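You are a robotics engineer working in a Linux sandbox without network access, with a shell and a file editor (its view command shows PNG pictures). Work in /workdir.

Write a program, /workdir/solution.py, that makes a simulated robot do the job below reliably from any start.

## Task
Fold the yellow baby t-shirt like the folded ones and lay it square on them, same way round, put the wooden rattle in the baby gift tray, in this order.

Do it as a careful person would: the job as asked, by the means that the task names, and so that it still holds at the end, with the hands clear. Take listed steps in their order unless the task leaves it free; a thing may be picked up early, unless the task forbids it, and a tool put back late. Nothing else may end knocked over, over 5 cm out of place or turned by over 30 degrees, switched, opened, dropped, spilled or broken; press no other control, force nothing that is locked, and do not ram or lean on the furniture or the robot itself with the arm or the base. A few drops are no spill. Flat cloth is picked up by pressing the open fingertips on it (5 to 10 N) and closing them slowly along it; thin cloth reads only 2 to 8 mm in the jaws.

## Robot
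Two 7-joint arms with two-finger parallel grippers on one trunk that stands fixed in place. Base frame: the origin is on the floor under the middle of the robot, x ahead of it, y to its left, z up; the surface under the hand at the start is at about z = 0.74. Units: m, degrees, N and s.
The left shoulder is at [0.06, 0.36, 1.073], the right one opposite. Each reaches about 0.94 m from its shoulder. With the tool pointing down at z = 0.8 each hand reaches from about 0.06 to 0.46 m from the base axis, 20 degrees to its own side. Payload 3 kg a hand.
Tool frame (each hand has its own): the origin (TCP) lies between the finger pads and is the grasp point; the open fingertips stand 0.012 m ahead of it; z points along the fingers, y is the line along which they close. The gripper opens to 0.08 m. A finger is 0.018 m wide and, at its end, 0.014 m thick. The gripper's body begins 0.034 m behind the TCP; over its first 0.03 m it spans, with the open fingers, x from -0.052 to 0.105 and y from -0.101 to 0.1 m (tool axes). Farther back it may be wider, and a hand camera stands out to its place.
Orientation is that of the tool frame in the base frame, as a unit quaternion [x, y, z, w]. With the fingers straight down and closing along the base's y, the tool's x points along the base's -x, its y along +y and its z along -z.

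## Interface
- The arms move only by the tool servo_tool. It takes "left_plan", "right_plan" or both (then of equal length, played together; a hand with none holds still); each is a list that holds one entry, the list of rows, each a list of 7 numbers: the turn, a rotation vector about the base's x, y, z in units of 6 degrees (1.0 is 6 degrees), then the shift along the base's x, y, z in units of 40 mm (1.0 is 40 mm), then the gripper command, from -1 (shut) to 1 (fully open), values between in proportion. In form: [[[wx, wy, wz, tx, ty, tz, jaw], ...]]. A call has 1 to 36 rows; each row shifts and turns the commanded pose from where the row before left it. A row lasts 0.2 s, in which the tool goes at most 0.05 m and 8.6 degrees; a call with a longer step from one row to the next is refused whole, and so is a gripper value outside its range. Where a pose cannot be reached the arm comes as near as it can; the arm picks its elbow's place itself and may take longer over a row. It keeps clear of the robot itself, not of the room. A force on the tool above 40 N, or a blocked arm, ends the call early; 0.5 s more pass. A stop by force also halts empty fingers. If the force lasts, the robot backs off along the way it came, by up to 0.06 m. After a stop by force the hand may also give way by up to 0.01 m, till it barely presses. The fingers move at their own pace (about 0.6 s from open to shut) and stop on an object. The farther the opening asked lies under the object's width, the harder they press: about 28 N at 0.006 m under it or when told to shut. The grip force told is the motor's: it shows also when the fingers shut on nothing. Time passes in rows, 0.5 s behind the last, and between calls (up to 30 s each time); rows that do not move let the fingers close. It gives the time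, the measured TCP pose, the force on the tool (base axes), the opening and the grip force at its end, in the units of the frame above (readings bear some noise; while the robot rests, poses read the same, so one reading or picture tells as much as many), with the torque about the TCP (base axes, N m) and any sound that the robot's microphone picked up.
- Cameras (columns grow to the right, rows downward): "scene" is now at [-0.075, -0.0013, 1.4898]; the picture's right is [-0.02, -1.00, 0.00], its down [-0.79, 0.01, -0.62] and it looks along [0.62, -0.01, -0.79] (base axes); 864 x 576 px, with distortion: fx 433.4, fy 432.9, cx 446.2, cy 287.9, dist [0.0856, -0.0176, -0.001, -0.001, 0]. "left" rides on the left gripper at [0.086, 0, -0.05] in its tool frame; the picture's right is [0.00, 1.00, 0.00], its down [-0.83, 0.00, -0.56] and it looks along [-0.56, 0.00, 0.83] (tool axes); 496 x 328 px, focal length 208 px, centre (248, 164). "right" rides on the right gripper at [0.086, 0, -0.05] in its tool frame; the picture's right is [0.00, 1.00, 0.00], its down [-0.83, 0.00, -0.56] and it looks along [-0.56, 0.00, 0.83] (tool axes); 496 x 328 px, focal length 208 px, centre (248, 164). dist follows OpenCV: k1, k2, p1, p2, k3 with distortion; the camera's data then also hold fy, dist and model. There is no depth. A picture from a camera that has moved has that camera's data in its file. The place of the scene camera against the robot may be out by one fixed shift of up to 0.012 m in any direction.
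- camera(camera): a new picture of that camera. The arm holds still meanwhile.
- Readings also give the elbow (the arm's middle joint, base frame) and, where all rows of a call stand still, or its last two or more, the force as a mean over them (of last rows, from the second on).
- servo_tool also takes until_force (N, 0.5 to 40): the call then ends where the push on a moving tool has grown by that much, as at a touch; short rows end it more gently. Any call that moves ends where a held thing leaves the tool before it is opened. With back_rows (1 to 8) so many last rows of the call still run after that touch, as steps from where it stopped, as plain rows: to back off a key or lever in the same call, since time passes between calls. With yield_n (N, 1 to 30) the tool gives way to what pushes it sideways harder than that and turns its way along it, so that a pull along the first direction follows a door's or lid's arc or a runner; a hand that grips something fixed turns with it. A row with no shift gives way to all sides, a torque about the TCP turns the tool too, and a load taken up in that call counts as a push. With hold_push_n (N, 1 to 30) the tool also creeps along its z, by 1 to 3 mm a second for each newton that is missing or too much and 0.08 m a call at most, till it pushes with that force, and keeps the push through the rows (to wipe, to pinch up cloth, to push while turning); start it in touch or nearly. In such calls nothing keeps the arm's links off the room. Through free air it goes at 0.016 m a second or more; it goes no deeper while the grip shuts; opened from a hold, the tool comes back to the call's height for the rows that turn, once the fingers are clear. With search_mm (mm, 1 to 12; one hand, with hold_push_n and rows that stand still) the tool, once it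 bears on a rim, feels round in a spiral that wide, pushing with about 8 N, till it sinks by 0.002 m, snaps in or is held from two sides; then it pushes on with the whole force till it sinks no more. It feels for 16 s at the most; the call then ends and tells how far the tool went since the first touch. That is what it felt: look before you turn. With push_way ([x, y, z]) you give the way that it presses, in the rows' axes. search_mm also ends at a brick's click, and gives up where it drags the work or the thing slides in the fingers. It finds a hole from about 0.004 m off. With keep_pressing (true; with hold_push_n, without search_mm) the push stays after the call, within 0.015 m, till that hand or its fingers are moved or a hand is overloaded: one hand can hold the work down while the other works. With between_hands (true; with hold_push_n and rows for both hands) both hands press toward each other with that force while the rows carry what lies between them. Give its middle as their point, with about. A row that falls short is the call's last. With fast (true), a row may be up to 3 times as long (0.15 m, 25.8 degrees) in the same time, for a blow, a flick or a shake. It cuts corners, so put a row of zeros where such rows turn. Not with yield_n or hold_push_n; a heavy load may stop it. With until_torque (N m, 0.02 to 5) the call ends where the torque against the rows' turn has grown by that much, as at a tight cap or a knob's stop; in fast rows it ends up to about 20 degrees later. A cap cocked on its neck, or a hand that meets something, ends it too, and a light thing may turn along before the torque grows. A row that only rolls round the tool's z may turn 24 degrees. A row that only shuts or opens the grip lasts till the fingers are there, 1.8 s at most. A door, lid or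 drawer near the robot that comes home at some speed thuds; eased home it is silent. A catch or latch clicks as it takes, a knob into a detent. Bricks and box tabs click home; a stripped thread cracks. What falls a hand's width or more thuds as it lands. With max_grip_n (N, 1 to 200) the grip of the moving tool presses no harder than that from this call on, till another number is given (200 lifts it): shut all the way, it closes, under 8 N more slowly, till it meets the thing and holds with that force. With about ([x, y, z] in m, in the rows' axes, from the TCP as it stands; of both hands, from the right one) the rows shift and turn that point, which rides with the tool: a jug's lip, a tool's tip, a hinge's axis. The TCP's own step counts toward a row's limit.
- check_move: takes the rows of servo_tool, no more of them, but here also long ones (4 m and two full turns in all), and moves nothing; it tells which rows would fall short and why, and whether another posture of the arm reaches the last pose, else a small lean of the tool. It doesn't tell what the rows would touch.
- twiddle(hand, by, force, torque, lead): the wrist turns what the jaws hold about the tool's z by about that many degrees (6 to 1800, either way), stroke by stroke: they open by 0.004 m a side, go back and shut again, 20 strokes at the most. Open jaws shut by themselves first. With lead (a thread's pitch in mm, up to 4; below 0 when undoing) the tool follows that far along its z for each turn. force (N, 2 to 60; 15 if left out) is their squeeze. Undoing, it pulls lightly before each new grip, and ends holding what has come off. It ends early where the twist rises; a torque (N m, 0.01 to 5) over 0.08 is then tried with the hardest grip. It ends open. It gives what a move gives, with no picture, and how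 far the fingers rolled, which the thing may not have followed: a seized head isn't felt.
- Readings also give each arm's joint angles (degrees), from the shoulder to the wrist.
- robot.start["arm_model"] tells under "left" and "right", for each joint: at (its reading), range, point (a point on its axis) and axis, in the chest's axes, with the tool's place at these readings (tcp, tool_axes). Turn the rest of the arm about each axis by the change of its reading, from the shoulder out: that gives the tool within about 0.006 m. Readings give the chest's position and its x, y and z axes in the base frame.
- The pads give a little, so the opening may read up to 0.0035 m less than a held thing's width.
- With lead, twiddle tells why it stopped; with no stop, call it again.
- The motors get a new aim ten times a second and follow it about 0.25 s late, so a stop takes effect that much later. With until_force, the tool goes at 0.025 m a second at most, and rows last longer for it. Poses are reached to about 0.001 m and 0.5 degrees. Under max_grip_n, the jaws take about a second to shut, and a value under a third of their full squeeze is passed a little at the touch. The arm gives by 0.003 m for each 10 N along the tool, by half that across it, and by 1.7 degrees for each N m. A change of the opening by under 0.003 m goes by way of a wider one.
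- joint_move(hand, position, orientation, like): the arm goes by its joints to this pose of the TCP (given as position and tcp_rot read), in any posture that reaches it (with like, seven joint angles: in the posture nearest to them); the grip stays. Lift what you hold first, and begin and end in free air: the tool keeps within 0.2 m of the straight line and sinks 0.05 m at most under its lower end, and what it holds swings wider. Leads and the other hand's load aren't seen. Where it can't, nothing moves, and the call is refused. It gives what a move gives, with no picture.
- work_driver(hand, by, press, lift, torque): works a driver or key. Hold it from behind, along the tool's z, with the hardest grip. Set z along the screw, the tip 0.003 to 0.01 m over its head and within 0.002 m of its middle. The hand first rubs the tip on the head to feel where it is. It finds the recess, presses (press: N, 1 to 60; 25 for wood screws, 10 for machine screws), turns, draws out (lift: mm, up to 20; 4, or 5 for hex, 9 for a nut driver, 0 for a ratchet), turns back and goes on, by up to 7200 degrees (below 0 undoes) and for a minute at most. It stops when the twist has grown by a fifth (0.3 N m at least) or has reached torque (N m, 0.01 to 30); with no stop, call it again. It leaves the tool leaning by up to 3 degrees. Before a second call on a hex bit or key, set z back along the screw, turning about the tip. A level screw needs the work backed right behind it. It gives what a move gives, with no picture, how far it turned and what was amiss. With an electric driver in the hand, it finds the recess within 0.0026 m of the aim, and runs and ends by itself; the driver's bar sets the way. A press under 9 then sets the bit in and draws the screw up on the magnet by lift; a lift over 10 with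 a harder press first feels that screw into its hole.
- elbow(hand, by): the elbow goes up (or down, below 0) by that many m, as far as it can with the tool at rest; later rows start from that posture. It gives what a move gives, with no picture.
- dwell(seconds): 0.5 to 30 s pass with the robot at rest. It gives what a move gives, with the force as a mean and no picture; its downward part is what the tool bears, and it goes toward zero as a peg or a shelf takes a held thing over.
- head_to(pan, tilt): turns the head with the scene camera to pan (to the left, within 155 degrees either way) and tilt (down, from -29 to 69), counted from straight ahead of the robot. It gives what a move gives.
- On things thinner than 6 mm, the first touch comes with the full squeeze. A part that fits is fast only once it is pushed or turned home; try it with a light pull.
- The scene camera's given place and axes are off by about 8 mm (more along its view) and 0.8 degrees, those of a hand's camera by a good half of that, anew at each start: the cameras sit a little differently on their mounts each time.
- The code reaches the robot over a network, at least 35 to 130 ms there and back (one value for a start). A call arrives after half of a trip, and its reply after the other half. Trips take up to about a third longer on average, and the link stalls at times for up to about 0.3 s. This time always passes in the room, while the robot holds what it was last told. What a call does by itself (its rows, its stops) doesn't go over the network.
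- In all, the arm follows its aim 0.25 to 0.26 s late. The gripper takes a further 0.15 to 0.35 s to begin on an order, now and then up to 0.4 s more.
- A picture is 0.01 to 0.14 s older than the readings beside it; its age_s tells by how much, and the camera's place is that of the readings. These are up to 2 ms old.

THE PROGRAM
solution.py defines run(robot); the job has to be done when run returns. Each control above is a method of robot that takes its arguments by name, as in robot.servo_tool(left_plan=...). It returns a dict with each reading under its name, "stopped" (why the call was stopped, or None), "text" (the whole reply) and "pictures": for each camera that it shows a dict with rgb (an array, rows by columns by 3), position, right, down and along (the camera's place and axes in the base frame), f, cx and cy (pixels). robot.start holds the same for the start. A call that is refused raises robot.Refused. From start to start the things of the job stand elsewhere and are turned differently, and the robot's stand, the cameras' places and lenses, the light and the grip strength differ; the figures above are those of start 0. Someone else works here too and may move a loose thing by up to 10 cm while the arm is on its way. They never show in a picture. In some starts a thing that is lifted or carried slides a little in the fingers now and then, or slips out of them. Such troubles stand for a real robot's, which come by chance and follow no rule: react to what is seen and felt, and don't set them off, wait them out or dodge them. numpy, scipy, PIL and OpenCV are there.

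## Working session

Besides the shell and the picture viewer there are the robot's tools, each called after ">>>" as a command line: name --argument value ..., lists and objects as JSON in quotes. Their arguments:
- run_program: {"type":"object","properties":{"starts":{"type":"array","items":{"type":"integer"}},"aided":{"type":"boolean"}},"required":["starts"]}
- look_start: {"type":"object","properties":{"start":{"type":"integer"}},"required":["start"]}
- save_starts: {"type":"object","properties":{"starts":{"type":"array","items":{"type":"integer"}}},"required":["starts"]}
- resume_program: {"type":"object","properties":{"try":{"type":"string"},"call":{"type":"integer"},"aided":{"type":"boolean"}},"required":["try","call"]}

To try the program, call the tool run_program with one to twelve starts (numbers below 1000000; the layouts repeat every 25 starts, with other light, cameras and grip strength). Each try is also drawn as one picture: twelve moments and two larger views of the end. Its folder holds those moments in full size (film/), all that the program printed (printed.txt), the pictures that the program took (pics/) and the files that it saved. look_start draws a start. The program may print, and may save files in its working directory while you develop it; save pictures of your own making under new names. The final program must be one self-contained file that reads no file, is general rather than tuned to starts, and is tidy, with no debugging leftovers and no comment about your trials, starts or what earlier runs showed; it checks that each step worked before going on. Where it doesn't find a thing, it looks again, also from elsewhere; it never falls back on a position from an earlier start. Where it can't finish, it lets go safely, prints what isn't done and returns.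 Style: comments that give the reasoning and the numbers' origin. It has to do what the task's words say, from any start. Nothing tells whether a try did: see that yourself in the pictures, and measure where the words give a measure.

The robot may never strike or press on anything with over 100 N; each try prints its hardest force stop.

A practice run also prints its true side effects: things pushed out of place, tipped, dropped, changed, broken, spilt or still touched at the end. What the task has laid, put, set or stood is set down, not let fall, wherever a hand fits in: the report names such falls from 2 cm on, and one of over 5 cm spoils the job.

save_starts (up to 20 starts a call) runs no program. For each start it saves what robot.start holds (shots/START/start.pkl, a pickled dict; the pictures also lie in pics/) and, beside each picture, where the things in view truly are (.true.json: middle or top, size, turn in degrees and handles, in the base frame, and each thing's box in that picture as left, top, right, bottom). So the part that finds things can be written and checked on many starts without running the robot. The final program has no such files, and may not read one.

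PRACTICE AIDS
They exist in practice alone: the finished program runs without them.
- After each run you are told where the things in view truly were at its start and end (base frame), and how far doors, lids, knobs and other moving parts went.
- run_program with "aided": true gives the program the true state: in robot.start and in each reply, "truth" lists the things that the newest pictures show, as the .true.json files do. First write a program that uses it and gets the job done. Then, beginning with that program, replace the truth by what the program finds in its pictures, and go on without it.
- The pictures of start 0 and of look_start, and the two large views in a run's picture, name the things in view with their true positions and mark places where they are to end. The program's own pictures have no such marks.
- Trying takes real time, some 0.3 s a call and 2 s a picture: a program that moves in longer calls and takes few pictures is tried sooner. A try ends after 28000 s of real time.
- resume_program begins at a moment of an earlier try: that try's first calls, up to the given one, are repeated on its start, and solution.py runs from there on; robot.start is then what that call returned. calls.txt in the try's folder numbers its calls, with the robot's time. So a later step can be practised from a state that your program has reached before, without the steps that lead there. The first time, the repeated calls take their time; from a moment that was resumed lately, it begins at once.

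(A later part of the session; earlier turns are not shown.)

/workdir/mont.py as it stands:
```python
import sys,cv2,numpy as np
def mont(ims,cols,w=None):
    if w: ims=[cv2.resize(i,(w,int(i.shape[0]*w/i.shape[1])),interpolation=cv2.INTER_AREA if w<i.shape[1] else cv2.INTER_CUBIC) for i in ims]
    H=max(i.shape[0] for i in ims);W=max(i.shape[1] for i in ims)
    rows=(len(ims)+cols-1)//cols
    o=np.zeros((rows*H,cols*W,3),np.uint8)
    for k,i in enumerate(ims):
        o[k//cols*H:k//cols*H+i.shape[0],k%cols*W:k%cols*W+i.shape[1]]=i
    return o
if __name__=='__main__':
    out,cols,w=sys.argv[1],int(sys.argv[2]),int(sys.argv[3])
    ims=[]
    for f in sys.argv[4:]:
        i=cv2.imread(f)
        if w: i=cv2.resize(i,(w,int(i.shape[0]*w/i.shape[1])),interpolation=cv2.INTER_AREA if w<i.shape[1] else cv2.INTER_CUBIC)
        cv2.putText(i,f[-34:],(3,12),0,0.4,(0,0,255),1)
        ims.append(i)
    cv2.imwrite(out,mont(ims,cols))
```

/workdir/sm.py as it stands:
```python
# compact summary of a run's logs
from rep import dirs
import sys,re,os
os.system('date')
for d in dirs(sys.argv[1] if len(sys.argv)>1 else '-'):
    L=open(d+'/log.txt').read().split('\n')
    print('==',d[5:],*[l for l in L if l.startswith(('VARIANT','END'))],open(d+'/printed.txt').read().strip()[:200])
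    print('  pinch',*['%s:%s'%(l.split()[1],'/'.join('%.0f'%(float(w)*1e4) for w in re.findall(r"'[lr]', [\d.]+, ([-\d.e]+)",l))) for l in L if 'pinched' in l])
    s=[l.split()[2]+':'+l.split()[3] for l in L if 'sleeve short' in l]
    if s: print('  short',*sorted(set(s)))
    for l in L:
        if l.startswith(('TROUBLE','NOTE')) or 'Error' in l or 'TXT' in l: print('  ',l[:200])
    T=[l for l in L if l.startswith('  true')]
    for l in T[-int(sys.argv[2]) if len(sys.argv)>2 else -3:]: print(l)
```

>>> run_program --starts '[25,26,27,28,29,30,31,32,33,34,35,39]' --aided true

```text
start 25: the program ran to its end; ended at 305 s after 151 calls; force stops 0; side effects: none; picture: runs/039_start25/film.png
truly, at the start (base frame, m): yellow baby t-shirt middle [0.489, -0.143, 0.761], its own corners (two of the hem, then the upper outer ends) [[0.415, -0.211, 0.742], [0.467, -0.204, 0.761], [0.567, -0.237, 0.743], [0.467, -0.045, 0.741]], the middle of its top edge [0.569, -0.186, 0.748], 26% lying open; wooden rattle middle [0.734, 0.141, 0.76], turned -70.0 degrees; tray top [0.482, 0.197, 0.745], turned -91.0 degrees; long lavender rose middle [0.696, 0.368, 0.754], turned 180.0 degrees; folded baby t-shirt middle [0.537, 0.195, 0.775], turned -90.0 degrees; folded baby t-shirt middle [0.537, 0.194, 0.755], turned -91.0 degrees; short lavender rose middle [0.574, 0.412, 0.754], turned 0.0 degrees; long lavender rose middle [0.696, 0.457, 0.754], turned 180.0 degrees; baby gift tray middle [0.482, 0.197, 0.751], turned -91.0 degrees; short lavender rose middle [0.574, 0.502, 0.754], turned 0.0 degrees; short lavender rose middle [0.575, 0.562, 0.754], turned 0.0 degrees; handle peg middle [0.565, -0.531, 0.771], turned -90.0 degrees; short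 lavender rose middle [0.575, 0.622, 0.754], turned 0.0 degrees; peg block middle [0.565, -0.555, 0.757], turned -90.0 degrees; handle peg middle [0.565, -0.579, 0.771], turned -90.0 degrees
truly, at the end (base frame, m): yellow baby t-shirt middle [0.523, 0.196, 0.799], its own corners (two of the hem, then the upper outer ends) [[0.609, 0.251, 0.79], [0.596, 0.158, 0.79], [0.564, 0.235, 0.799], [0.545, 0.141, 0.8]], the middle of its top edge [0.611, 0.179, 0.787], 25% lying open; wooden rattle middle [0.356, 0.196, 0.765], turned -90.0 degrees; handle peg middle [0.565, -0.531, 0.771], turned -90.0 degrees; handle peg middle [0.565, -0.579, 0.771], turned -90.0 degrees; long lavender rose middle [0.696, 0.457, 0.754], turned 180.0 degrees; peg block middle [0.565, -0.555, 0.757], turned -90.0 degrees; long lavender rose middle [0.696, 0.368, 0.754], turned 180.0 degrees; eight-sided vase middle [0.55, 0.74, 0.84], turned -68.0 degrees; short divider middle [0.675, -0.555, 0.768], turned 0.0 degrees; short lavender rose middle [0.574, 0.502, 0.754], turned 0.0 degrees; short lavender rose middle [0.575, 0.562, 0.754], turned 0.0 degrees; short lavender rose middle [0.574, 0.412, 0.754], turned 0.0 degrees; stem grid middle [0.392, 0.74, 0.774], turned -68.0 degrees; short lavender rose middle [0.575, 0.622, 0.754], turned 0.0 degrees; long divider middle [0.75, -0.519, 0.768], turned 0.0 degrees; short divider middle [0.75, -0.591, 0.768], turned 0.0 degrees

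start 26: the program ran to its end; ended at 329 s after 161 calls; force stops 0; side effects: none; picture: runs/039_start26/film.png
truly, at the start (base frame, m): yellow baby t-shirt middle [0.587, -0.08, 0.761], its own corners (two of the hem, then the upper outer ends) [[0.524, -0.158, 0.742], [0.575, -0.144, 0.761], [0.679, -0.161, 0.743], [0.551, 0.013, 0.741]], the middle of its top edge [0.673, -0.111, 0.748], 27% lying open; wooden rattle middle [0.831, 0.087, 0.76], turned 116.0 degrees; tray top [0.583, 0.189, 0.745], turned -97.0 degrees; folded baby t-shirt middle [0.637, 0.181, 0.775], turned -96.0 degrees; long lavender rose middle [0.796, 0.368, 0.754], turned 180.0 degrees; folded baby t-shirt middle [0.637, 0.176, 0.755], turned -97.0 degrees; baby gift tray middle [0.583, 0.189, 0.751], turned -97.0 degrees; long lavender rose middle [0.796, 0.457, 0.754], turned 180.0 degrees; short lavender rose middle [0.674, 0.412, 0.754], turned 0.0 degrees; short lavender rose middle [0.674, 0.502, 0.754], turned 0.0 degrees; handle peg middle [0.665, -0.531, 0.771], turned -90.0 degrees; short lavender rose middle [0.675, 0.562, 0.754], turned 0.0 degrees; peg block middle [0.665, -0.555, 0.757], turned -90.0 degrees; handle peg middle [0.665, -0.579, 0.771], turned -90.0 degrees
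truly, at the end (base frame, m): yellow baby t-shirt middle [0.632, 0.187, 0.798], its own corners (two of the hem, then the upper outer ends) [[0.715, 0.246, 0.794], [0.713, 0.131, 0.793], [0.656, 0.236, 0.81], [0.696, 0.165, 0.792]], the middle of its top edge [0.716, 0.167, 0.79], 28% lying open; wooden rattle middle [0.46, 0.224, 0.765], turned 83.0 degrees; tray top [0.583, 0.189, 0.745], turned -97.0 degrees; handle peg middle [0.665, -0.531, 0.771], turned -90.0 degrees; handle peg middle [0.665, -0.579, 0.771], turned -90.0 degrees; long lavender rose middle [0.796, 0.457, 0.754], turned 180.0 degrees; peg block middle [0.665, -0.555, 0.757], turned -90.0 degrees; stem grid middle [0.492, 0.74, 0.774], turned -68.0 degrees; long lavender rose middle [0.796, 0.368, 0.754], turned 180.0 degrees; eight-sided vase middle [0.65, 0.74, 0.84], turned -68.0 degrees; short divider middle [0.775, -0.555, 0.768], turned 0.0 degrees; short lavender rose middle [0.674, 0.502, 0.754], turned 0.0 degrees; short lavender rose middle [0.675, 0.562, 0.754], turned 0.0 degrees; short lavender rose middle [0.674, 0.412, 0.754], turned 0.0 degrees; short lavender rose middle [0.675, 0.622, 0.754], turned 0.0 degrees

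start 27: the program ran to its end; ended at 302 s after 154 calls; force stops 0; side effects: none; picture: runs/039_start27/film.png
truly, at the start (base frame, m): yellow baby t-shirt middle [0.453, 0.011, 0.761], its own corners (two of the hem, then the upper outer ends) [[0.389, -0.066, 0.742], [0.44, -0.053, 0.761], [0.544, -0.071, 0.743], [0.418, 0.105, 0.741]], the middle of its top edge [0.539, -0.02, 0.748], 26% lying open; wooden rattle middle [0.784, 0.337, 0.76], turned -87.0 degrees; tray top [0.482, 0.29, 0.745], turned -82.0 degrees; folded baby t-shirt middle [0.536, 0.296, 0.775], turned -81.0 degrees; folded baby t-shirt middle [0.538, 0.302, 0.755], turned -82.0 degrees; long lavender rose middle [0.646, 0.518, 0.754], turned 180.0 degrees; short lavender rose middle [0.524, 0.562, 0.754], turned 0.0 degrees; baby gift tray middle [0.482, 0.29, 0.751], turned -82.0 degrees; long lavender rose middle [0.646, 0.607, 0.754], turned 180.0 degrees; short lavender rose middle [0.524, 0.652, 0.754], turned 0.0 degrees; short lavender rose middle [0.524, 0.712, 0.754], turned 0.0 degrees; handle peg middle [0.515, -0.381, 0.771], turned -90.0 degrees
truly, at the end (base frame, m): yellow baby t-shirt middle [0.529, 0.29, 0.799], its own corners (two of the hem, then the upper outer ends) [[0.605, 0.339, 0.787], [0.605, 0.265, 0.797], [0.563, 0.338, 0.815], [0.564, 0.235, 0.8]], the middle of its top edge [0.614, 0.296, 0.791], 25% lying open; wooden rattle middle [0.358, 0.27, 0.765], turned -81.0 degrees; tray top [0.482, 0.29, 0.745], turned -82.0 degrees; handle peg middle [0.515, -0.429, 0.771], turned -90.0 degrees; long lavender rose middle [0.646, 0.518, 0.754], turned 180.0 degrees; handle peg middle [0.515, -0.381, 0.771], turned -90.0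 degrees; peg block middle [0.515, -0.405, 0.757], turned -90.0 degrees; long lavender rose middle [0.646, 0.607, 0.754], turned 180.0 degrees; short lavender rose middle [0.524, 0.562, 0.754], turned 0.0 degrees; short divider middle [0.625, -0.405, 0.768], turned 0.0 degrees; folded baby t-shirt middle [0.536, 0.296, 0.775], turned -81.0 degrees; folded baby t-shirt middle [0.538, 0.302, 0.755], turned -82.0 degrees; short lavender rose middle [0.524, 0.652, 0.754], turned 0.0 degrees; baby gift tray middle [0.482, 0.29, 0.751], turned -82.0 degrees; short divider middle [0.7, -0.441, 0.768], turned 0.0 degrees; short lavender rose middle [0.524, 0.712, 0.754], turned 0.0 degrees

start 28: the program ran to its end; ended at 274 s after 139 calls; force stops 1, the hardest at 40 N; side effects: none; picture: runs/039_start28/film.png
truly, at the start (base frame, m): yellow baby t-shirt middle [0.539, -0.177, 0.761], its own corners (two of the hem, then the upper outer ends) [[0.479, -0.258, 0.742], [0.529, -0.241, 0.761], [0.634, -0.255, 0.743], [0.499, -0.085, 0.741]], the middle of its top edge [0.626, -0.204, 0.748], 27% lying open; wooden rattle middle [0.826, 0.136, 0.76], turned 147.0 degrees; tray top [0.482, 0.084, 0.745], turned -96.0 degrees; long lavender rose middle [0.696, 0.268, 0.754], turned 180.0 degrees; short lavender rose middle [0.574, 0.312, 0.754], turned 0.0 degrees; folded baby t-shirt middle [0.536, 0.077, 0.775], turned -95.0 degrees; long lavender rose middle [0.696, 0.357, 0.754], turned 180.0 degrees; folded baby t-shirt middle [0.536, 0.073, 0.755], turned -96.0 degrees; short lavender rose middle [0.574, 0.402, 0.754], turned 0.0 degrees; baby gift tray middle [0.482, 0.084, 0.751], turned -96.0 degrees; short lavender rose middle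 [0.574, 0.462, 0.754], turned 0.0 degrees; short lavender rose middle [0.575, 0.522, 0.754], turned 0.0 degrees
truly, at the end (base frame, m): yellow baby t-shirt middle [0.527, 0.079, 0.799], its own corners (two of the hem, then the upper outer ends) [[0.604, 0.12, 0.791], [0.587, 0.022, 0.793], [0.572, 0.12, 0.806], [0.565, 0.032, 0.802]], the middle of its top edge [0.62, 0.072, 0.787], 27% lying open; wooden rattle middle [0.819, -0.092, 0.76], turned 136.0 degrees; eight-sided vase middle [0.55, 0.64, 0.84], turned -68.0 degrees; stem grid middle [0.392, 0.64, 0.774], turned -68.0 degrees; handle peg middle [0.565, -0.631, 0.771], turned -90.0 degrees; long lavender rose middle [0.696, 0.357, 0.754], turned 180.0 degrees; handle peg middle [0.565, -0.679, 0.771], turned -90.0 degrees; peg block middle [0.565, -0.655, 0.757], turned -90.0 degrees; short lavender rose middle [0.575, 0.522, 0.754], turned 0.0 degrees; short lavender rose middle [0.574, 0.462, 0.754], turned 0.0 degrees; short lavender rose middle [0.574, 0.402, 0.754], turned 0.0 degrees; long lavender rose middle [0.696, 0.268, 0.754], turned 180.0 degrees; short divider middle [0.675, -0.655, 0.768], turned 0.0 degrees; short lavender rose middle [0.574, 0.312, 0.754], turned 0.0 degrees; long divider middle [0.75, -0.619, 0.768], turned 0.0 degrees; bow collar middle [0.73, 0.64, 0.755], turned 90.0 degrees
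Not done: the rattle is not in the tray (the left hand has not got to its goal).

start 29: the program ran to its end; ended at 187 s after 105 calls; force stops 0; side effects: none; picture: runs/039_start29/film.png
truly, at the start (base frame, m): yellow baby t-shirt middle [0.494, -0.116, 0.761], its own corners (two of the hem, then the upper outer ends) [[0.41, -0.171, 0.742], [0.463, -0.173, 0.761], [0.556, -0.222, 0.743], [0.49, -0.016, 0.741]], the middle of its top edge [0.567, -0.172, 0.748], 27% lying open; wooden rattle middle [0.783, 0.171, 0.76], turned 179.0 degrees; tray top [0.476, 0.18, 0.745], turned -86.0 degrees; folded baby t-shirt middle [0.531, 0.182, 0.775], turned -86.0 degrees; folded baby t-shirt middle [0.533, 0.185, 0.755], turned -87.0 degrees; baby gift tray middle [0.476, 0.18, 0.751], turned -86.0 degrees; long lavender rose middle [0.696, 0.368, 0.754], turned 180.0 degrees; long lavender rose middle [0.696, 0.457, 0.754], turned 180.0 degrees; short lavender rose middle [0.574, 0.412, 0.754], turned 0.0 degrees; handle peg middle [0.565, -0.531, 0.771], turned -90.0 degrees
truly, at the end (base frame, m): yellow baby t-shirt middle [0.507, -0.194, 0.75], its own corners (two of the hem, then the upper outer ends) [[0.676, -0.163, 0.746], [0.658, -0.229, 0.757], [0.405, -0.184, 0.753], [0.411, -0.256, 0.761]], the middle of its top edge [0.351, -0.217, 0.742], 41% lying open; wooden rattle middle [0.783, 0.171, 0.76], turned 179.0 degrees; tray top [0.476, 0.18, 0.745], turned -86.0 degrees; handle peg middle [0.565, -0.531, 0.771], turned -90.0 degrees; handle peg middle [0.565, -0.579, 0.771], turned -90.0 degrees; long lavender rose middle [0.696, 0.457, 0.754], turned 180.0 degrees; peg block middle [0.565, -0.555, 0.757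], turned -90.0 degrees; long lavender rose middle [0.696, 0.368, 0.754], turned 180.0 degrees; eight-sided vase middle [0.55, 0.74, 0.84], turned -68.0 degrees; short divider middle [0.675, -0.555, 0.768], turned 0.0 degrees; short lavender rose middle [0.574, 0.502, 0.754], turned 0.0 degrees; short lavender rose middle [0.575, 0.562, 0.754], turned 0.0 degrees; short lavender rose middle [0.574, 0.412, 0.754], turned 0.0 degrees; stem grid middle [0.392, 0.74, 0.774], turned -68.0 degrees; short lavender rose middle [0.575, 0.622, 0.754], turned 0.0 degrees; long divider middle [0.75, -0.519, 0.768], turned 0.0 degrees
Not done: the shirt is not folded and stacked, and the rattle is not in the tray (the shirt has come out of shape).

start 30: the program ran to its end; ended at 299 s after 149 calls; force stops 0; side effects: none; picture: runs/039_start30/film.png
truly, at the start (base frame, m): yellow baby t-shirt middle [0.516, -0.098, 0.762], its own corners (two of the hem, then the upper outer ends) [[0.433, -0.16, 0.742], [0.488, -0.157, 0.76], [0.585, -0.201, 0.743], [0.505, 0.001, 0.755]], the middle of its top edge [0.591, -0.153, 0.749], 26% lying open; wooden rattle middle [0.8, 0.051, 0.76], turned 61.0 degrees; tray top [0.47, 0.103, 0.745], turned -70.0 degrees; folded baby t-shirt middle [0.522, 0.121, 0.775], turned -69.0 degrees; folded baby t-shirt middle [0.522, 0.127, 0.755], turned -70.0 degrees; long lavender rose middle [0.646, 0.318, 0.754], turned 180.0 degrees; baby gift tray middle [0.47, 0.103, 0.751], turned -70.0 degrees; long lavender rose middle [0.646, 0.407, 0.754], turned 180.0 degrees; handle peg middle [0.515, -0.581, 0.771], turned -90.0 degrees; short lavender rose middle [0.524, 0.362, 0.754], turned 0.0 degrees; long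 divider middle [0.7, -0.569, 0.768], turned 0.0 degrees; peg block middle [0.515, -0.605, 0.757], turned -90.0 degrees; short divider middle [0.625, -0.605, 0.768], turned 0.0 degrees; handle peg middle [0.515, -0.629, 0.771], turned -90.0 degrees; short lavender rose middle [0.524, 0.452, 0.754], turned 0.0 degrees
truly, at the end (base frame, m): yellow baby t-shirt middle [0.519, 0.117, 0.799], its own corners (two of the hem, then the upper outer ends) [[0.568, 0.219, 0.801], [0.599, 0.107, 0.79], [0.556, 0.148, 0.797], [0.586, 0.094, 0.802]], the middle of its top edge [0.61, 0.101, 0.796], 26% lying open; wooden rattle middle [0.342, 0.069, 0.765], turned 112.0 degrees; tray top [0.469, 0.105, 0.745], turned -70.0 degrees; handle peg middle [0.515, -0.581, 0.771], turned -90.0 degrees; handle peg middle [0.515, -0.629, 0.771], turned -90.0 degrees; eight-sided vase middle [0.5, 0.69, 0.84], turned -68.0 degrees; long lavender rose middle [0.646, 0.407, 0.754], turned 180.0 degrees; peg block middle [0.515, -0.605, 0.757], turned -90.0 degrees; short lavender rose middle [0.525, 0.512, 0.754], turned 0.0 degrees; short lavender rose middle [0.524, 0.452, 0.754], turned 0.0 degrees; short divider middle [0.625, -0.605, 0.768], turned 0.0 degrees; short lavender rose middle [0.525, 0.572, 0.754], turned 0.0 degrees; long lavender rose middle [0.646, 0.318, 0.754], turned 180.0 degrees; stem grid middle [0.342, 0.69, 0.774], turned -68.0 degrees; short lavender rose middle [0.524, 0.362, 0.754], turned 0.0 degrees; long divider middle [0.7, -0.569, 0.768], turned 0.0 degrees

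start 31: the program ran to its end; ended at 305 s after 152 calls; force stops 0; side effects: none; picture: runs/039_start31/film.png
truly, at the start (base frame, m): yellow baby t-shirt middle [0.467, -0.232, 0.761], its own corners (two of the hem, then the upper outer ends) [[0.44, -0.328, 0.742], [0.481, -0.295, 0.761], [0.583, -0.27, 0.743], [0.397, -0.16, 0.741]], the middle of its top edge [0.558, -0.226, 0.748], 27% lying open; wooden rattle middle [0.739, 0.199, 0.76], turned 69.0 degrees; tray top [0.463, 0.083, 0.745], turned -86.0 degrees; folded baby t-shirt middle [0.518, 0.085, 0.775], turned -86.0 degrees; folded baby t-shirt middle [0.52, 0.088, 0.755], turned -87.0 degrees; long lavender rose middle [0.646, 0.318, 0.754], turned 180.0 degrees; baby gift tray middle [0.463, 0.083, 0.751], turned -86.0 degrees; short lavender rose middle [0.524, 0.362, 0.754], turned 0.0 degrees; long lavender rose middle [0.646, 0.407, 0.754], turned 180.0 degrees; short lavender rose middle [0.524, 0.452, 0.754], turned 0.0 degrees; short lavender rose middle [0.525, 0.512, 0.754], turned 0.0 degrees; handle peg middle [0.515, -0.581, 0.771], turned -90.0 degrees
truly, at the end (base frame, m): yellow baby t-shirt middle [0.51, 0.085, 0.799], its own corners (two of the hem, then the upper outer ends) [[0.59, 0.126, 0.787], [0.585, 0.057, 0.797], [0.532, 0.12, 0.806], [0.551, 0.043, 0.794]], the middle of its top edge [0.594, 0.088, 0.791], 25% lying open; wooden rattle middle [0.337, 0.084, 0.765], turned 95.0 degrees; tray top [0.463, 0.083, 0.745], turned -86.0 degrees; handle peg middle [0.515, -0.581, 0.771], turned -90.0 degrees; eight-sided vase middle [0.5, 0.69, 0.84], turned -68.0 degrees; handle peg middle [0.515, -0.629, 0.771], turned -90.0 degrees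; long lavender rose middle [0.646, 0.407, 0.754], turned 180.0 degrees; peg block middle [0.515, -0.605, 0.757], turned -90.0 degrees; short lavender rose middle [0.525, 0.512, 0.754], turned 0.0 degrees; short lavender rose middle [0.524, 0.452, 0.754], turned 0.0 degrees; short lavender rose middle [0.525, 0.572, 0.754], turned 0.0 degrees; short divider middle [0.625, -0.605, 0.768], turned 0.0 degrees; long lavender rose middle [0.646, 0.318, 0.754], turned 180.0 degrees; stem grid middle [0.342, 0.69, 0.774], turned -68.0 degrees; short lavender rose middle [0.524, 0.362, 0.754], turned 0.0 degrees; long divider middle [0.7, -0.569, 0.768], turned 0.0 degrees

start 32: the program ran to its end; ended at 169 s after 88 calls; force stops 0; side effects: none; picture: runs/039_start32/film.png
truly, at the start (base frame, m): yellow baby t-shirt middle [0.407, -0.243, 0.761], its own corners (two of the hem, then the upper outer ends) [[0.346, -0.323, 0.742], [0.397, -0.307, 0.761], [0.501, -0.322, 0.743], [0.369, -0.151, 0.741]], the middle of its top edge [0.494, -0.271, 0.748], 27% lying open; wooden rattle middle [0.759, 0.045, 0.76], turned 145.0 degrees; tray top [0.451, 0.044, 0.745], turned -87.0 degrees; short lavender rose middle [0.524, 0.262, 0.754], turned 0.0 degrees; folded baby t-shirt middle [0.506, 0.045, 0.775], turned -87.0 degrees; long lavender rose middle [0.646, 0.218, 0.754], turned 180.0 degrees; folded baby t-shirt middle [0.508, 0.047, 0.755], turned -88.0 degrees; short lavender rose middle [0.524, 0.352, 0.754], turned 0.0 degrees; long lavender rose middle [0.646, 0.307, 0.754], turned 180.0 degrees; baby gift tray middle [0.451, 0.044, 0.751], turned -87.0 degrees; handle peg middle [0.515, -0.681, 0.771], turned -90.0 degrees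; short lavender rose middle [0.524, 0.412, 0.754], turned 0.0 degrees; peg block middle [0.515, -0.705, 0.757], turned -90.0 degrees; handle peg middle [0.515, -0.729, 0.771], turned -90.0 degrees; short lavender rose middle [0.524, 0.472, 0.754], turned 0.0 degrees; short divider middle [0.625, -0.705, 0.768], turned 0.0 degrees
truly, at the end (base frame, m): yellow baby t-shirt middle [0.499, -0.311, 0.749], its own corners (two of the hem, then the upper outer ends) [[0.656, -0.219, 0.747], [0.679, -0.295, 0.747], [0.406, -0.318, 0.758], [0.414, -0.367, 0.765]], the middle of its top edge [0.354, -0.364, 0.748], 54% lying open; wooden rattle middle [0.759, 0.045, 0.76], turned 145.0 degrees; tray top [0.451, 0.044, 0.745], turned -87.0 degrees; eight-sided vase middle [0.5, 0.59, 0.84], turned -67.0 degrees; stem grid middle [0.342, 0.59, 0.774], turned -67.0 degrees; handle peg middle [0.515, -0.681, 0.771], turned -90.0 degrees; short lavender rose middle [0.524, 0.472, 0.754], turned 0.0 degrees; short lavender rose middle [0.524, 0.412, 0.754], turned 0.0 degrees; long lavender rose middle [0.646, 0.307, 0.754], turned 180.0 degrees; handle peg middle [0.515, -0.729, 0.771], turned -90.0 degrees; peg block middle [0.515, -0.705, 0.757], turned -90.0 degrees; short lavender rose middle [0.524, 0.352, 0.754], turned 0.0 degrees; bow collar middle [0.68, 0.59, 0.755], turned 90.0 degrees; short divider middle [0.625, -0.705, 0.768], turned 0.0 degrees; long lavender rose middle [0.646, 0.218, 0.754], turned 180.0 degrees; short lavender rose middle [0.524, 0.262, 0.754], turned 0.0 degrees
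Not done: the shirt is not folded and stacked, and the rattle is not in the tray (the shirt has come out of shape).

start 33: the program ran to its end; ended at 293 s after 143 calls; force stops 0; side effects: none; picture: runs/039_start33/film.png
truly, at the start (base frame, m): yellow baby t-shirt middle [0.508, -0.05, 0.761], its own corners (two of the hem, then the upper outer ends) [[0.429, -0.112, 0.742], [0.481, -0.11, 0.761], [0.579, -0.151, 0.743], [0.496, 0.049, 0.741]], the middle of its top edge [0.585, -0.101, 0.748], 27% lying open; wooden rattle middle [0.76, 0.211, 0.76], turned -73.0 degrees; tray top [0.44, 0.212, 0.745], turned -104.0 degrees; long lavender rose middle [0.646, 0.418, 0.754], turned 180.0 degrees; short lavender rose middle [0.524, 0.462, 0.754], turned 0.0 degrees; folded baby t-shirt middle [0.493, 0.197, 0.775], turned -103.0 degrees; long lavender rose middle [0.646, 0.507, 0.754], turned 180.0 degrees; folded baby t-shirt middle [0.492, 0.189, 0.755], turned -104.0 degrees; baby gift tray middle [0.44, 0.212, 0.751], turned -104.0 degrees; short lavender rose middle [0.525, 0.552, 0.754], turned 0.0 degrees; short lavender rose middle [0.525, 0.612, 0.754], turned 0.0 degrees; short lavender rose middle [0.525, 0.672, 0.754], turned 0.0 degrees; handle peg middle [0.515, -0.481, 0.771], turned -90.0 degrees
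truly, at the end (base frame, m): yellow baby t-shirt middle [0.479, 0.202, 0.799], its own corners (two of the hem, then the upper outer ends) [[0.549, 0.221, 0.787], [0.538, 0.14, 0.791], [0.523, 0.227, 0.808], [0.505, 0.132, 0.8]], the middle of its top edge [0.571, 0.189, 0.794], 25% lying open; wooden rattle middle [0.318, 0.241, 0.765], turned -104.0 degrees; handle peg middle [0.515, -0.481, 0.771], turned -90.0 degrees; handle peg middle [0.515, -0.529, 0.771], turned -90.0 degrees; long lavender rose middle [0.646, 0.507, 0.754], turned 180.0 degrees; peg block middle [0.515, -0.505, 0.757], turned -90.0 degrees; long lavender rose middle [0.646, 0.418, 0.754], turned 180.0 degrees; short divider middle [0.625, -0.505, 0.768], turned 0.0 degrees; short lavender rose middle [0.524, 0.462, 0.754], turned 0.0 degrees; short lavender rose middle [0.525, 0.552, 0.754], turned 0.0 degrees; short lavender rose middle [0.525, 0.612, 0.754], turned 0.0 degrees; long divider middle [0.7, -0.469, 0.768], turned 0.0 degrees; short divider middle [0.7, -0.541, 0.768], turned 0.0 degrees; eight-sided vase middle [0.5, 0.79, 0.84], turned -68.0 degrees; short lavender rose middle [0.525, 0.672, 0.754], turned 0.0 degrees; divider stand middle [0.7, -0.505, 0.749], turned 0.0 degrees

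start 34: the program ran to its end; ended at 292 s after 144 calls; force stops 0; side effects: none; picture: runs/039_start34/film.png
truly, at the start (base frame, m): yellow baby t-shirt middle [0.462, -0.128, 0.761], its own corners (two of the hem, then the upper outer ends) [[0.383, -0.191, 0.742], [0.436, -0.188, 0.761], [0.534, -0.228, 0.743], [0.447, -0.03, 0.741]], the middle of its top edge [0.539, -0.177, 0.748], 27% lying open; wooden rattle middle [0.735, 0.072, 0.76], turned 179.0 degrees; tray top [0.423, 0.119, 0.745], turned -91.0 degrees; short lavender rose middle [0.524, 0.362, 0.754], turned 0.0 degrees; long lavender rose middle [0.646, 0.318, 0.754], turned 180.0 degrees; short lavender rose middle [0.524, 0.452, 0.754], turned 0.0 degrees; long lavender rose middle [0.646, 0.407, 0.754], turned 180.0 degrees; folded baby t-shirt middle [0.477, 0.116, 0.775], turned -91.0 degrees; short lavender rose middle [0.525, 0.512, 0.754], turned 0.0 degrees; folded baby t-shirt middle [0.477, 0.116, 0.755], turned -92.0 degrees; short lavender rose middle [0.525, 0.572, 0.754], turned 0.0 degrees; baby gift tray middle [0.423, 0.119, 0.751], turned -91.0 degrees; handle peg middle [0.515, -0.581, 0.771], turned -90.0 degrees
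truly, at the end (base frame, m): yellow baby t-shirt middle [0.469, 0.115, 0.799], its own corners (two of the hem, then the upper outer ends) [[0.542, 0.144, 0.79], [0.541, 0.048, 0.79], [0.498, 0.164, 0.809], [0.498, 0.083, 0.792]], the middle of its top edge [0.558, 0.103, 0.787], 28% lying open; wooden rattle middle [0.298, 0.124, 0.765], turned 90.0 degrees; handle peg middle [0.515, -0.581, 0.771], turned -90.0 degrees; eight-sided vase middle [0.5, 0.69, 0.84], turned -68.0 degrees; handle peg middle [0.515, -0.629, 0.771], turned -90.0 degrees; long lavender rose middle [0.646, 0.407, 0.754], turned 180.0 degrees; peg block middle [0.515, -0.605, 0.757], turned -90.0 degrees; short lavender rose middle [0.525, 0.512, 0.754], turned 0.0 degrees; short lavender rose middle [0.524, 0.452, 0.754], turned 0.0 degrees; short lavender rose middle [0.525, 0.572, 0.754], turned 0.0 degrees; long lavender rose middle [0.646, 0.318, 0.754], turned 180.0 degrees; short divider middle [0.625, -0.605, 0.768], turned 0.0 degrees; stem grid middle [0.342, 0.69, 0.774], turned -68.0 degrees; short lavender rose middle [0.524, 0.362, 0.754], turned 0.0 degrees; long divider middle [0.7, -0.569, 0.768], turned 0.0 degrees; short divider middle [0.7, -0.641, 0.768], turned 0.0 degrees

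start 35: the program ran to its end; ended at 292 s after 142 calls; force stops 0; side effects: none; picture: runs/039_start35/film.png
truly, at the start (base frame, m): yellow baby t-shirt middle [0.424, -0.129, 0.761], its own corners (two of the hem, then the upper outer ends) [[0.362, -0.208, 0.742], [0.413, -0.193, 0.761], [0.517, -0.209, 0.743], [0.387, -0.036, 0.741]], the middle of its top edge [0.51, -0.159, 0.748], 27% lying open; wooden rattle middle [0.777, 0.127, 0.76], turned 122.0 degrees; tray top [0.492, 0.13, 0.745], turned -93.0 degrees; folded baby t-shirt middle [0.546, 0.126, 0.775], turned -92.0 degrees; folded baby t-shirt middle [0.546, 0.124, 0.755], turned -93.0 degrees; baby gift tray middle [0.492, 0.13, 0.751], turned -93.0 degrees; long lavender rose middle [0.646, 0.318, 0.754], turned 180.0 degrees; short lavender rose middle [0.524, 0.362, 0.754], turned 0.0 degrees; long lavender rose middle [0.646, 0.407, 0.754], turned 180.0 degrees; short lavender rose middle [0.524, 0.452, 0.754], turned 0.0 degrees; handle peg middle [0.515, -0.581, 0.771], turned -90.0 degrees
truly, at the end (base frame, m): yellow baby t-shirt middle [0.539, 0.131, 0.8], its own corners (two of the hem, then the upper outer ends) [[0.614, 0.172, 0.802], [0.611, 0.087, 0.79], [0.575, 0.18, 0.81], [0.574, 0.08, 0.8]], the middle of its top edge [0.628, 0.136, 0.791], 27% lying open; wooden rattle middle [0.366, 0.146, 0.765], turned 88.0 degrees; tray top [0.492, 0.13, 0.745], turned -93.0 degrees; handle peg middle [0.515, -0.581, 0.771], turned -90.0 degrees; handle peg middle [0.515, -0.629, 0.771], turned -90.0 degrees; eight-sided vase middle [0.5, 0.69, 0.84], turned -68.0 degrees; long lavender rose middle [0.646, 0.407, 0.754], turned 180.0 degrees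; peg block middle [0.515, -0.605, 0.757], turned -90.0 degrees; short lavender rose middle [0.525, 0.512, 0.754], turned 0.0 degrees; short lavender rose middle [0.524, 0.452, 0.754], turned 0.0 degrees; short lavender rose middle [0.525, 0.572, 0.754], turned 0.0 degrees; short divider middle [0.625, -0.605, 0.768], turned 0.0 degrees; long lavender rose middle [0.646, 0.318, 0.754], turned 180.0 degrees; stem grid middle [0.342, 0.69, 0.774], turned -68.0 degrees; short lavender rose middle [0.524, 0.362, 0.754], turned 0.0 degrees; long divider middle [0.7, -0.569, 0.768], turned 0.0 degrees

start 39: the program ran to its end; ended at 268 s after 131 calls; force stops 0; side effects: none; picture: runs/039_start39/film.png
truly, at the start (base frame, m): yellow baby t-shirt middle [0.444, -0.172, 0.761], its own corners (two of the hem, then the upper outer ends) [[0.381, -0.25, 0.742], [0.431, -0.236, 0.761], [0.536, -0.254, 0.743], [0.408, -0.079, 0.741]], the middle of its top edge [0.53, -0.203, 0.748], 26% lying open; wooden rattle middle [0.758, 0.138, 0.76], turned -142.0 degrees; tray top [0.468, 0.117, 0.745], turned -91.0 degrees; long lavender rose middle [0.696, 0.318, 0.754], turned 180.0 degrees; folded baby t-shirt middle [0.523, 0.115, 0.775], turned -90.0 degrees; long lavender rose middle [0.696, 0.407, 0.754], turned 180.0 degrees; folded baby t-shirt middle [0.523, 0.114, 0.755], turned -91.0 degrees; short lavender rose middle [0.574, 0.362, 0.754], turned 0.0 degrees; baby gift tray middle [0.468, 0.117, 0.751], turned -91.0 degrees; short lavender rose middle [0.574, 0.452, 0.754], turned 0.0 degrees; short lavender rose middle [0.575, 0.512, 0.754], turned 0.0 degrees; short lavender rose middle [0.575, 0.572, 0.754], turned 0.0 degrees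; handle peg middle [0.565, -0.581, 0.771], turned -90.0 degrees; long divider middle [0.75, -0.569, 0.768], turned 0.0 degrees; short divider middle [0.675, -0.605, 0.768], turned 0.0 degrees
truly, at the end (base frame, m): yellow baby t-shirt middle [0.509, 0.115, 0.8], its own corners (two of the hem, then the upper outer ends) [[0.58, 0.172, 0.791], [0.584, 0.079, 0.791], [0.538, 0.152, 0.805], [0.539, 0.056, 0.801]], the middle of its top edge [0.596, 0.107, 0.787], 26% lying open; wooden rattle middle [0.758, 0.138, 0.76], turned -142.0 degrees; handle peg middle [0.565, -0.581, 0.771], turned -90.0 degrees; eight-sided vase middle [0.55, 0.69, 0.84], turned -68.0 degrees; handle peg middle [0.565, -0.629, 0.771], turned -90.0 degrees; long lavender rose middle [0.696, 0.407, 0.754], turned 180.0 degrees; peg block middle [0.565, -0.605, 0.757], turned -90.0 degrees; stem grid middle [0.392, 0.69, 0.774], turned -68.0 degrees; long lavender rose middle [0.696, 0.318, 0.754], turned 180.0 degrees; short lavender rose middle [0.575, 0.512, 0.754], turned 0.0 degrees; short lavender rose middle [0.574, 0.452, 0.754], turned 0.0 degrees; short divider middle [0.675, -0.605, 0.768], turned 0.0 degrees; short lavender rose middle [0.575, 0.572, 0.754], turned 0.0 degrees; short lavender rose middle [0.574, 0.362, 0.754], turned 0.0 degrees; long divider middle [0.75, -0.569, 0.768], turned 0.0 degrees; short divider middle [0.75, -0.641, 0.768], turned 0.0 degrees
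Not done: the shirt is not folded and stacked, and the rattle is not in the tray (the shirt does not lie square on the folded ones).
```

```bash
cd /workdir && python3 sm.py 039 1; grep -h "moved?" runs/039*/log.txt | awk '{print $NF}' | sort -n | uniq -c | tr '\n' ';'; cat m3.py rep.py
```

```text
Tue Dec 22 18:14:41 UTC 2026
== 039_start25 END 151 real 1063 
  pinch 33:39/43 48:41/37 67:51 77:39 89:39 102:31/56 125:63/72
  short 57:-1
  true 136 (72,58,50) (61,-36,50) (28,41,59) (11,-54,60) (76,-14,47) top 0.082 0.25
== 039_start26 END 161 real 1168 
  pinch 33:40/41 49:36/36 73:37 83:37 97:50/43 118:37/70 136:57/65
  short 58:1 63:-1
  true 146 (71,74,54) (84,-40,54) (14,57,70) (63,-9,52) (82,-4,50) top 0.086 0.28
== 039_start27 END 154 real 1105 
  pinch 33:40/41 49:41/33 71:37 81:54 93:57 106:34/44 128:53/56
  short 58:1
  true 138 (74,35,47) (65,-38,57) (33,39,75) (21,-63,60) (78,-9,51) top 0.08 0.25
== 039_start28 END 139 real 1033 Not done: the rattle is not in the tray (the left hand has not got to its goal).
  pinch 33:44/41 48:34/66 67:41 78:27 91:26/27 113:87/70
  short 57:1
     TXT 134 left hand out of reach, approached as far as the arm can: row 11 (row 11: the arm is stretched; short by 0.028 m and 2.0 degrees)
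   TROUBLE 134 rattle the left hand has not got to its goal
   TROUBLE 135  stopped in row 10 (left hand): the force on the tool passed its limit at 40 N (the readings are from after the stop); the commanded pose is now the measured one
  true 124 (64,50,51) (58,-49,53) (32,47,66) (35,-41,62) (85,5,47) top 0.081 0.27
== 039_start29 END 105 real 703 Not done: the shirt is not folded and stacked, and the rattle is not in the tray (the shirt has come out of shape).
  pinch 33:48/42 48:42/31 73:43 84:39 96:43
  short 57:1 62:-1 67:-1
   TROUBLE 103  the shirt has come out of shape
  true 103 (337,28,6) (317,-37,17) (65,14,13) (70,-58,21) (11,-17,2) top 0.03 0.41
== 039_start30 END 149 real 1103 
  pinch 33:25/41 48:37/31 68:50 79:46 89:32 102:45/51 124:34/69
  short 57:-1 62:-1
  true 134 (78,77,61) (70,-39,50) (43,14,57) (54,-47,62) (79,-49,56) top 0.082 0.26
== 039_start31 END 152 real 1081 
  pinch 33:45/47 48:39/28 69:50 80:43 90:32 104:42/59 125:57/69
  short 57:-1 64:-1
     TXT 34 left hand out of reach, approached as far as the arm can: row 5 (row 5: the arm would meet the other arm; short by 0.004 m and 1.0 degrees)
  true 136 (75,37,47) (67,-31,57) (17,34,66) (32,-44,54) (77,-1,51) top 0.08 0.25
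== 039_start32 END 88 real 580 Not done: the shirt is not folded and stacked, and the rattle is not in the tray (the shirt has come out of shape).
  pinch 33:45/42 48:29/30 68:48 79:20
  short 57:1
   TROUBLE 86  the shirt has come out of shape
  true 86 (337,38,7) (335,-41,7) (68,21,18) (61,-28,25) (5,-7,8) top 0.029 0.54
== 039_start33 END 143 real 1042 
  pinch 33:38/40 48:33/34 67:45 80:32 93:35/38 116:70/72
  short 57:1
  true 127 (49,38,47) (59,-43,51) (22,37,68) (29,-59,60) (78,13,54) top 0.081 0.25
== 039_start34 END 144 real 960 
  pinch 33:42/44 48:29/30 72:47 83:19 96:61/27 118:64/81
  short 57:1 62:-1
  true 128 (65,31,50) (67,-65,50) (20,49,69) (23,-32,52) (82,-10,47) top 0.078 0.28
== 039_start35 END 142 real 1028 
  pinch 33:51/37 48:49/30 67:39 80:33 93:43/38 116:82/57
  short 57:1
  true 127 (66,51,62) (68,-34,50) (26,56,70) (32,-44,60) (82,16,51) top 0.081 0.27
== 039_start39 END 131 real 1044 Not done: the shirt is not folded and stacked, and the rattle is not in the tray (the shirt does not lie square on the folded ones).
  pinch 33:43/45 48:41/28 72:32 83:30 96:61/44 119:118/64
  short 57:1 62:-1
   TROUBLE 129  the shirt does not lie square on the folded ones
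  true 129 (56,59,51) (63,-34,51) (15,38,65) (18,-58,61) (74,-6,47) top 0.082 0.26
     73 0;      1 6;# last strip, packet and result, larger
from m2 import *
cols=[]; s=int(sys.argv[2]) if len(sys.argv)>2 else 900
for d in dirs(sys.argv[1]):
    if len(sys.argv)>3 and d.split('start')[1] not in sys.argv[3].split(','): continue
    D=loadrun(d); b=Frame(*D['job']['bench']); st=Frame(*D['job']['stack'])
    ps=[p for p in D['pics'] if p['cam']!='scene' and not re.search('survey|open_up|see_stack|rattle|pinch',p['tag']) and p['n']>45 and p['P'].position[2]>1.05][-3:]; ims=[]
    for k,p in enumerate(ps):
        if p['cam']=='left':
            im=view(p['P'],st,-0.12,0.13,0.13,0.055,s)
            cv2.polylines(im,[np.round(((0.13,0.13)-whole(STACK_HALF))*s)[:,::-1].astype(np.int32)],True,(0,0,255),1)
        else: im=view(p['P'],b,-0.03,0.37 if k==0 else 0.21,0.13,0.012,s)
        cv2.putText(im,'%s #%d'%(d.split('start')[1],p['n']),(2,12),0,0.4,(255,255,255),1); ims.append(im)
    if ims: cols.append(np.vstack(ims))
H=max(len(c) for c in cols); cv2.imwrite('v/c.jpg',np.hstack([np.pad(c,((0,H-len(c)),(0,1),(0,0))) for c in cols]))
import sys,glob,pickle,re
from sol import *
from mont import mont
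def loadrun(d):
    D=pickle.load(open(d+'/pics.pkl','rb'))
    for p in D['pics']: p['data']['rgb']=cv2.imdecode(p['data']['rgb'],1); p['P']=Picture(p['data'],p['mount'])
    return D
def orth(P,cen,half,h,N):
    g=np.linspace(half,-half,N); X,Y=np.meshgrid(cen[0]+g,cen[1]+g,indexing='ij'); x,y=P.pixels(np.dstack([X,Y,X*0+TABLE+h]))
    return cv2.remap(P.data['rgb'],x.astype('f'),y.astype('f'),cv2.INTER_CUBIC)[:,:,::-1].copy()
def dirs(r):
    if r=='-': r=sorted(glob.glob('runs/*'))[-1][5:8]
    return sorted(glob.glob(f'runs/{r}*'),key=lambda d:int(d.split('start')[1]))
if __name__=='__main__':
    import os; os.system("rm -f v/c.jpg")
    rows=[];N=int(sys.argv[2]) if len(sys.argv)>2 else 220
    pat=sys.argv[3] if len(sys.argv)>3 else None
    for d in dirs(sys.argv[1]):
        if len(sys.argv)>4 and d.split('start')[1] not in sys.argv[4].split(','): continue
        D=loadrun(d); ims=[]
        for p in D['pics']:
            P=p['P']
            if pat:
                if not re.search(pat,p['tag']+':'+p['cam']): continue
            elif p['cam']=='scene' or re.search('survey|spread|see_stack|pinch|rattle',p['tag']) or p['n']==22 or P.position[2]<1.05: continue
            if p['cam']=='scene': im=orth(P,Frame(*D['job']['bench']).world([0.17,0]),0.26,0.005,N)
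            elif p['cam']=='left' and P.position[2]>1.05:
                st=Frame(*D['job']['stack']); c=st.world([-0.04,0]); im=orth(P,c,0.2,0.055,N)
                q=(c+0.2-st.world(box(-0.089,0.089,-0.0815,0.0815)))/0.4*(N-1)
                for a in q: cv2.circle(im,(int(a[1]+.5),int(a[0]+.5)),2,(0,0,255),-1)
            else: im=orth(P,P.position[:2]*0.5+0.5*P.hits(np.array([[0,0,1.]]),TABLE)[0]-[0.035,0],0.22,0.008,N)
            im=np.clip(im*(110/np.median(im[...,1])),0,255).astype(np.uint8)
            cv2.putText(im,'%s #%d %s'%(d.split('start')[1],p['n'],p['tag'][-14:]),(2,12),0,0.4,(255,255,255),1); ims.append(im)
        C=1980//N
        if ims: rows.append(mont(ims,C))
    cv2.imwrite('v/c.jpg',np.vstack(rows))
```

```bash
cd /workdir && python3 m2.py 039 330 && cp v/c.jpg v/a.jpg && python3 m3.py 039 760 25,26,27,28,30,31,33,34,35,39 && cat m2.py
```

```text
# one column per start, strip pictures in the bench frame
from rep import *
def view(P,f,u0,u1,v,h,s):
    U,V=np.meshgrid(np.arange(u1,u0,-1/s),np.arange(v,-v,-1/s),indexing='ij'); W=f.world(np.dstack([U,V]))
    x,y=P.pixels(np.dstack([W,U*0+TABLE+h])); im=cv2.remap(P.data['rgb'],x.astype('f'),y.astype('f'),cv2.INTER_CUBIC)[:,:,::-1]
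    return np.clip(im*(215/np.percentile(im[...,2],95)),0,255).astype(np.uint8)
if __name__=='__main__':
  cols=[]; s=int(sys.argv[2]) if len(sys.argv)>2 else 380
  for d in dirs(sys.argv[1]):
    if len(sys.argv)>3 and d.split('start')[1] not in sys.argv[3].split(','): continue
    D=loadrun(d); b=Frame(*D['job']['bench']); st=Frame(*D['job']['stack']); ims=[]
    for p in D['pics']:
        if p['cam']=='scene' or re.search('survey|open_up|see_stack|rattle|pinch',p['tag']) or p['n']<45: continue
        if p['cam']=='left': im=view(p['P'],st,-0.13,0.14,0.215,0.055,s)
        else: im=view(p['P'],b,-0.04,0.22 if 'carry' in p['tag'] or 'packet' in p['tag'] else 0.37,0.215,0.008,s)
        cv2.putText(im,'%s #%d'%(d.split('start')[1],p['n']),(2,12),0,0.4,(255,255,255),1); ims.append(im)
    if ims: cols.append(np.vstack(ims))
  H=max(len(c) for c in cols); cv2.imwrite('v/c.jpg',np.hstack([np.pad(c,((0,H-len(c)),(0,1),(0,0))) for c in cols]))
```

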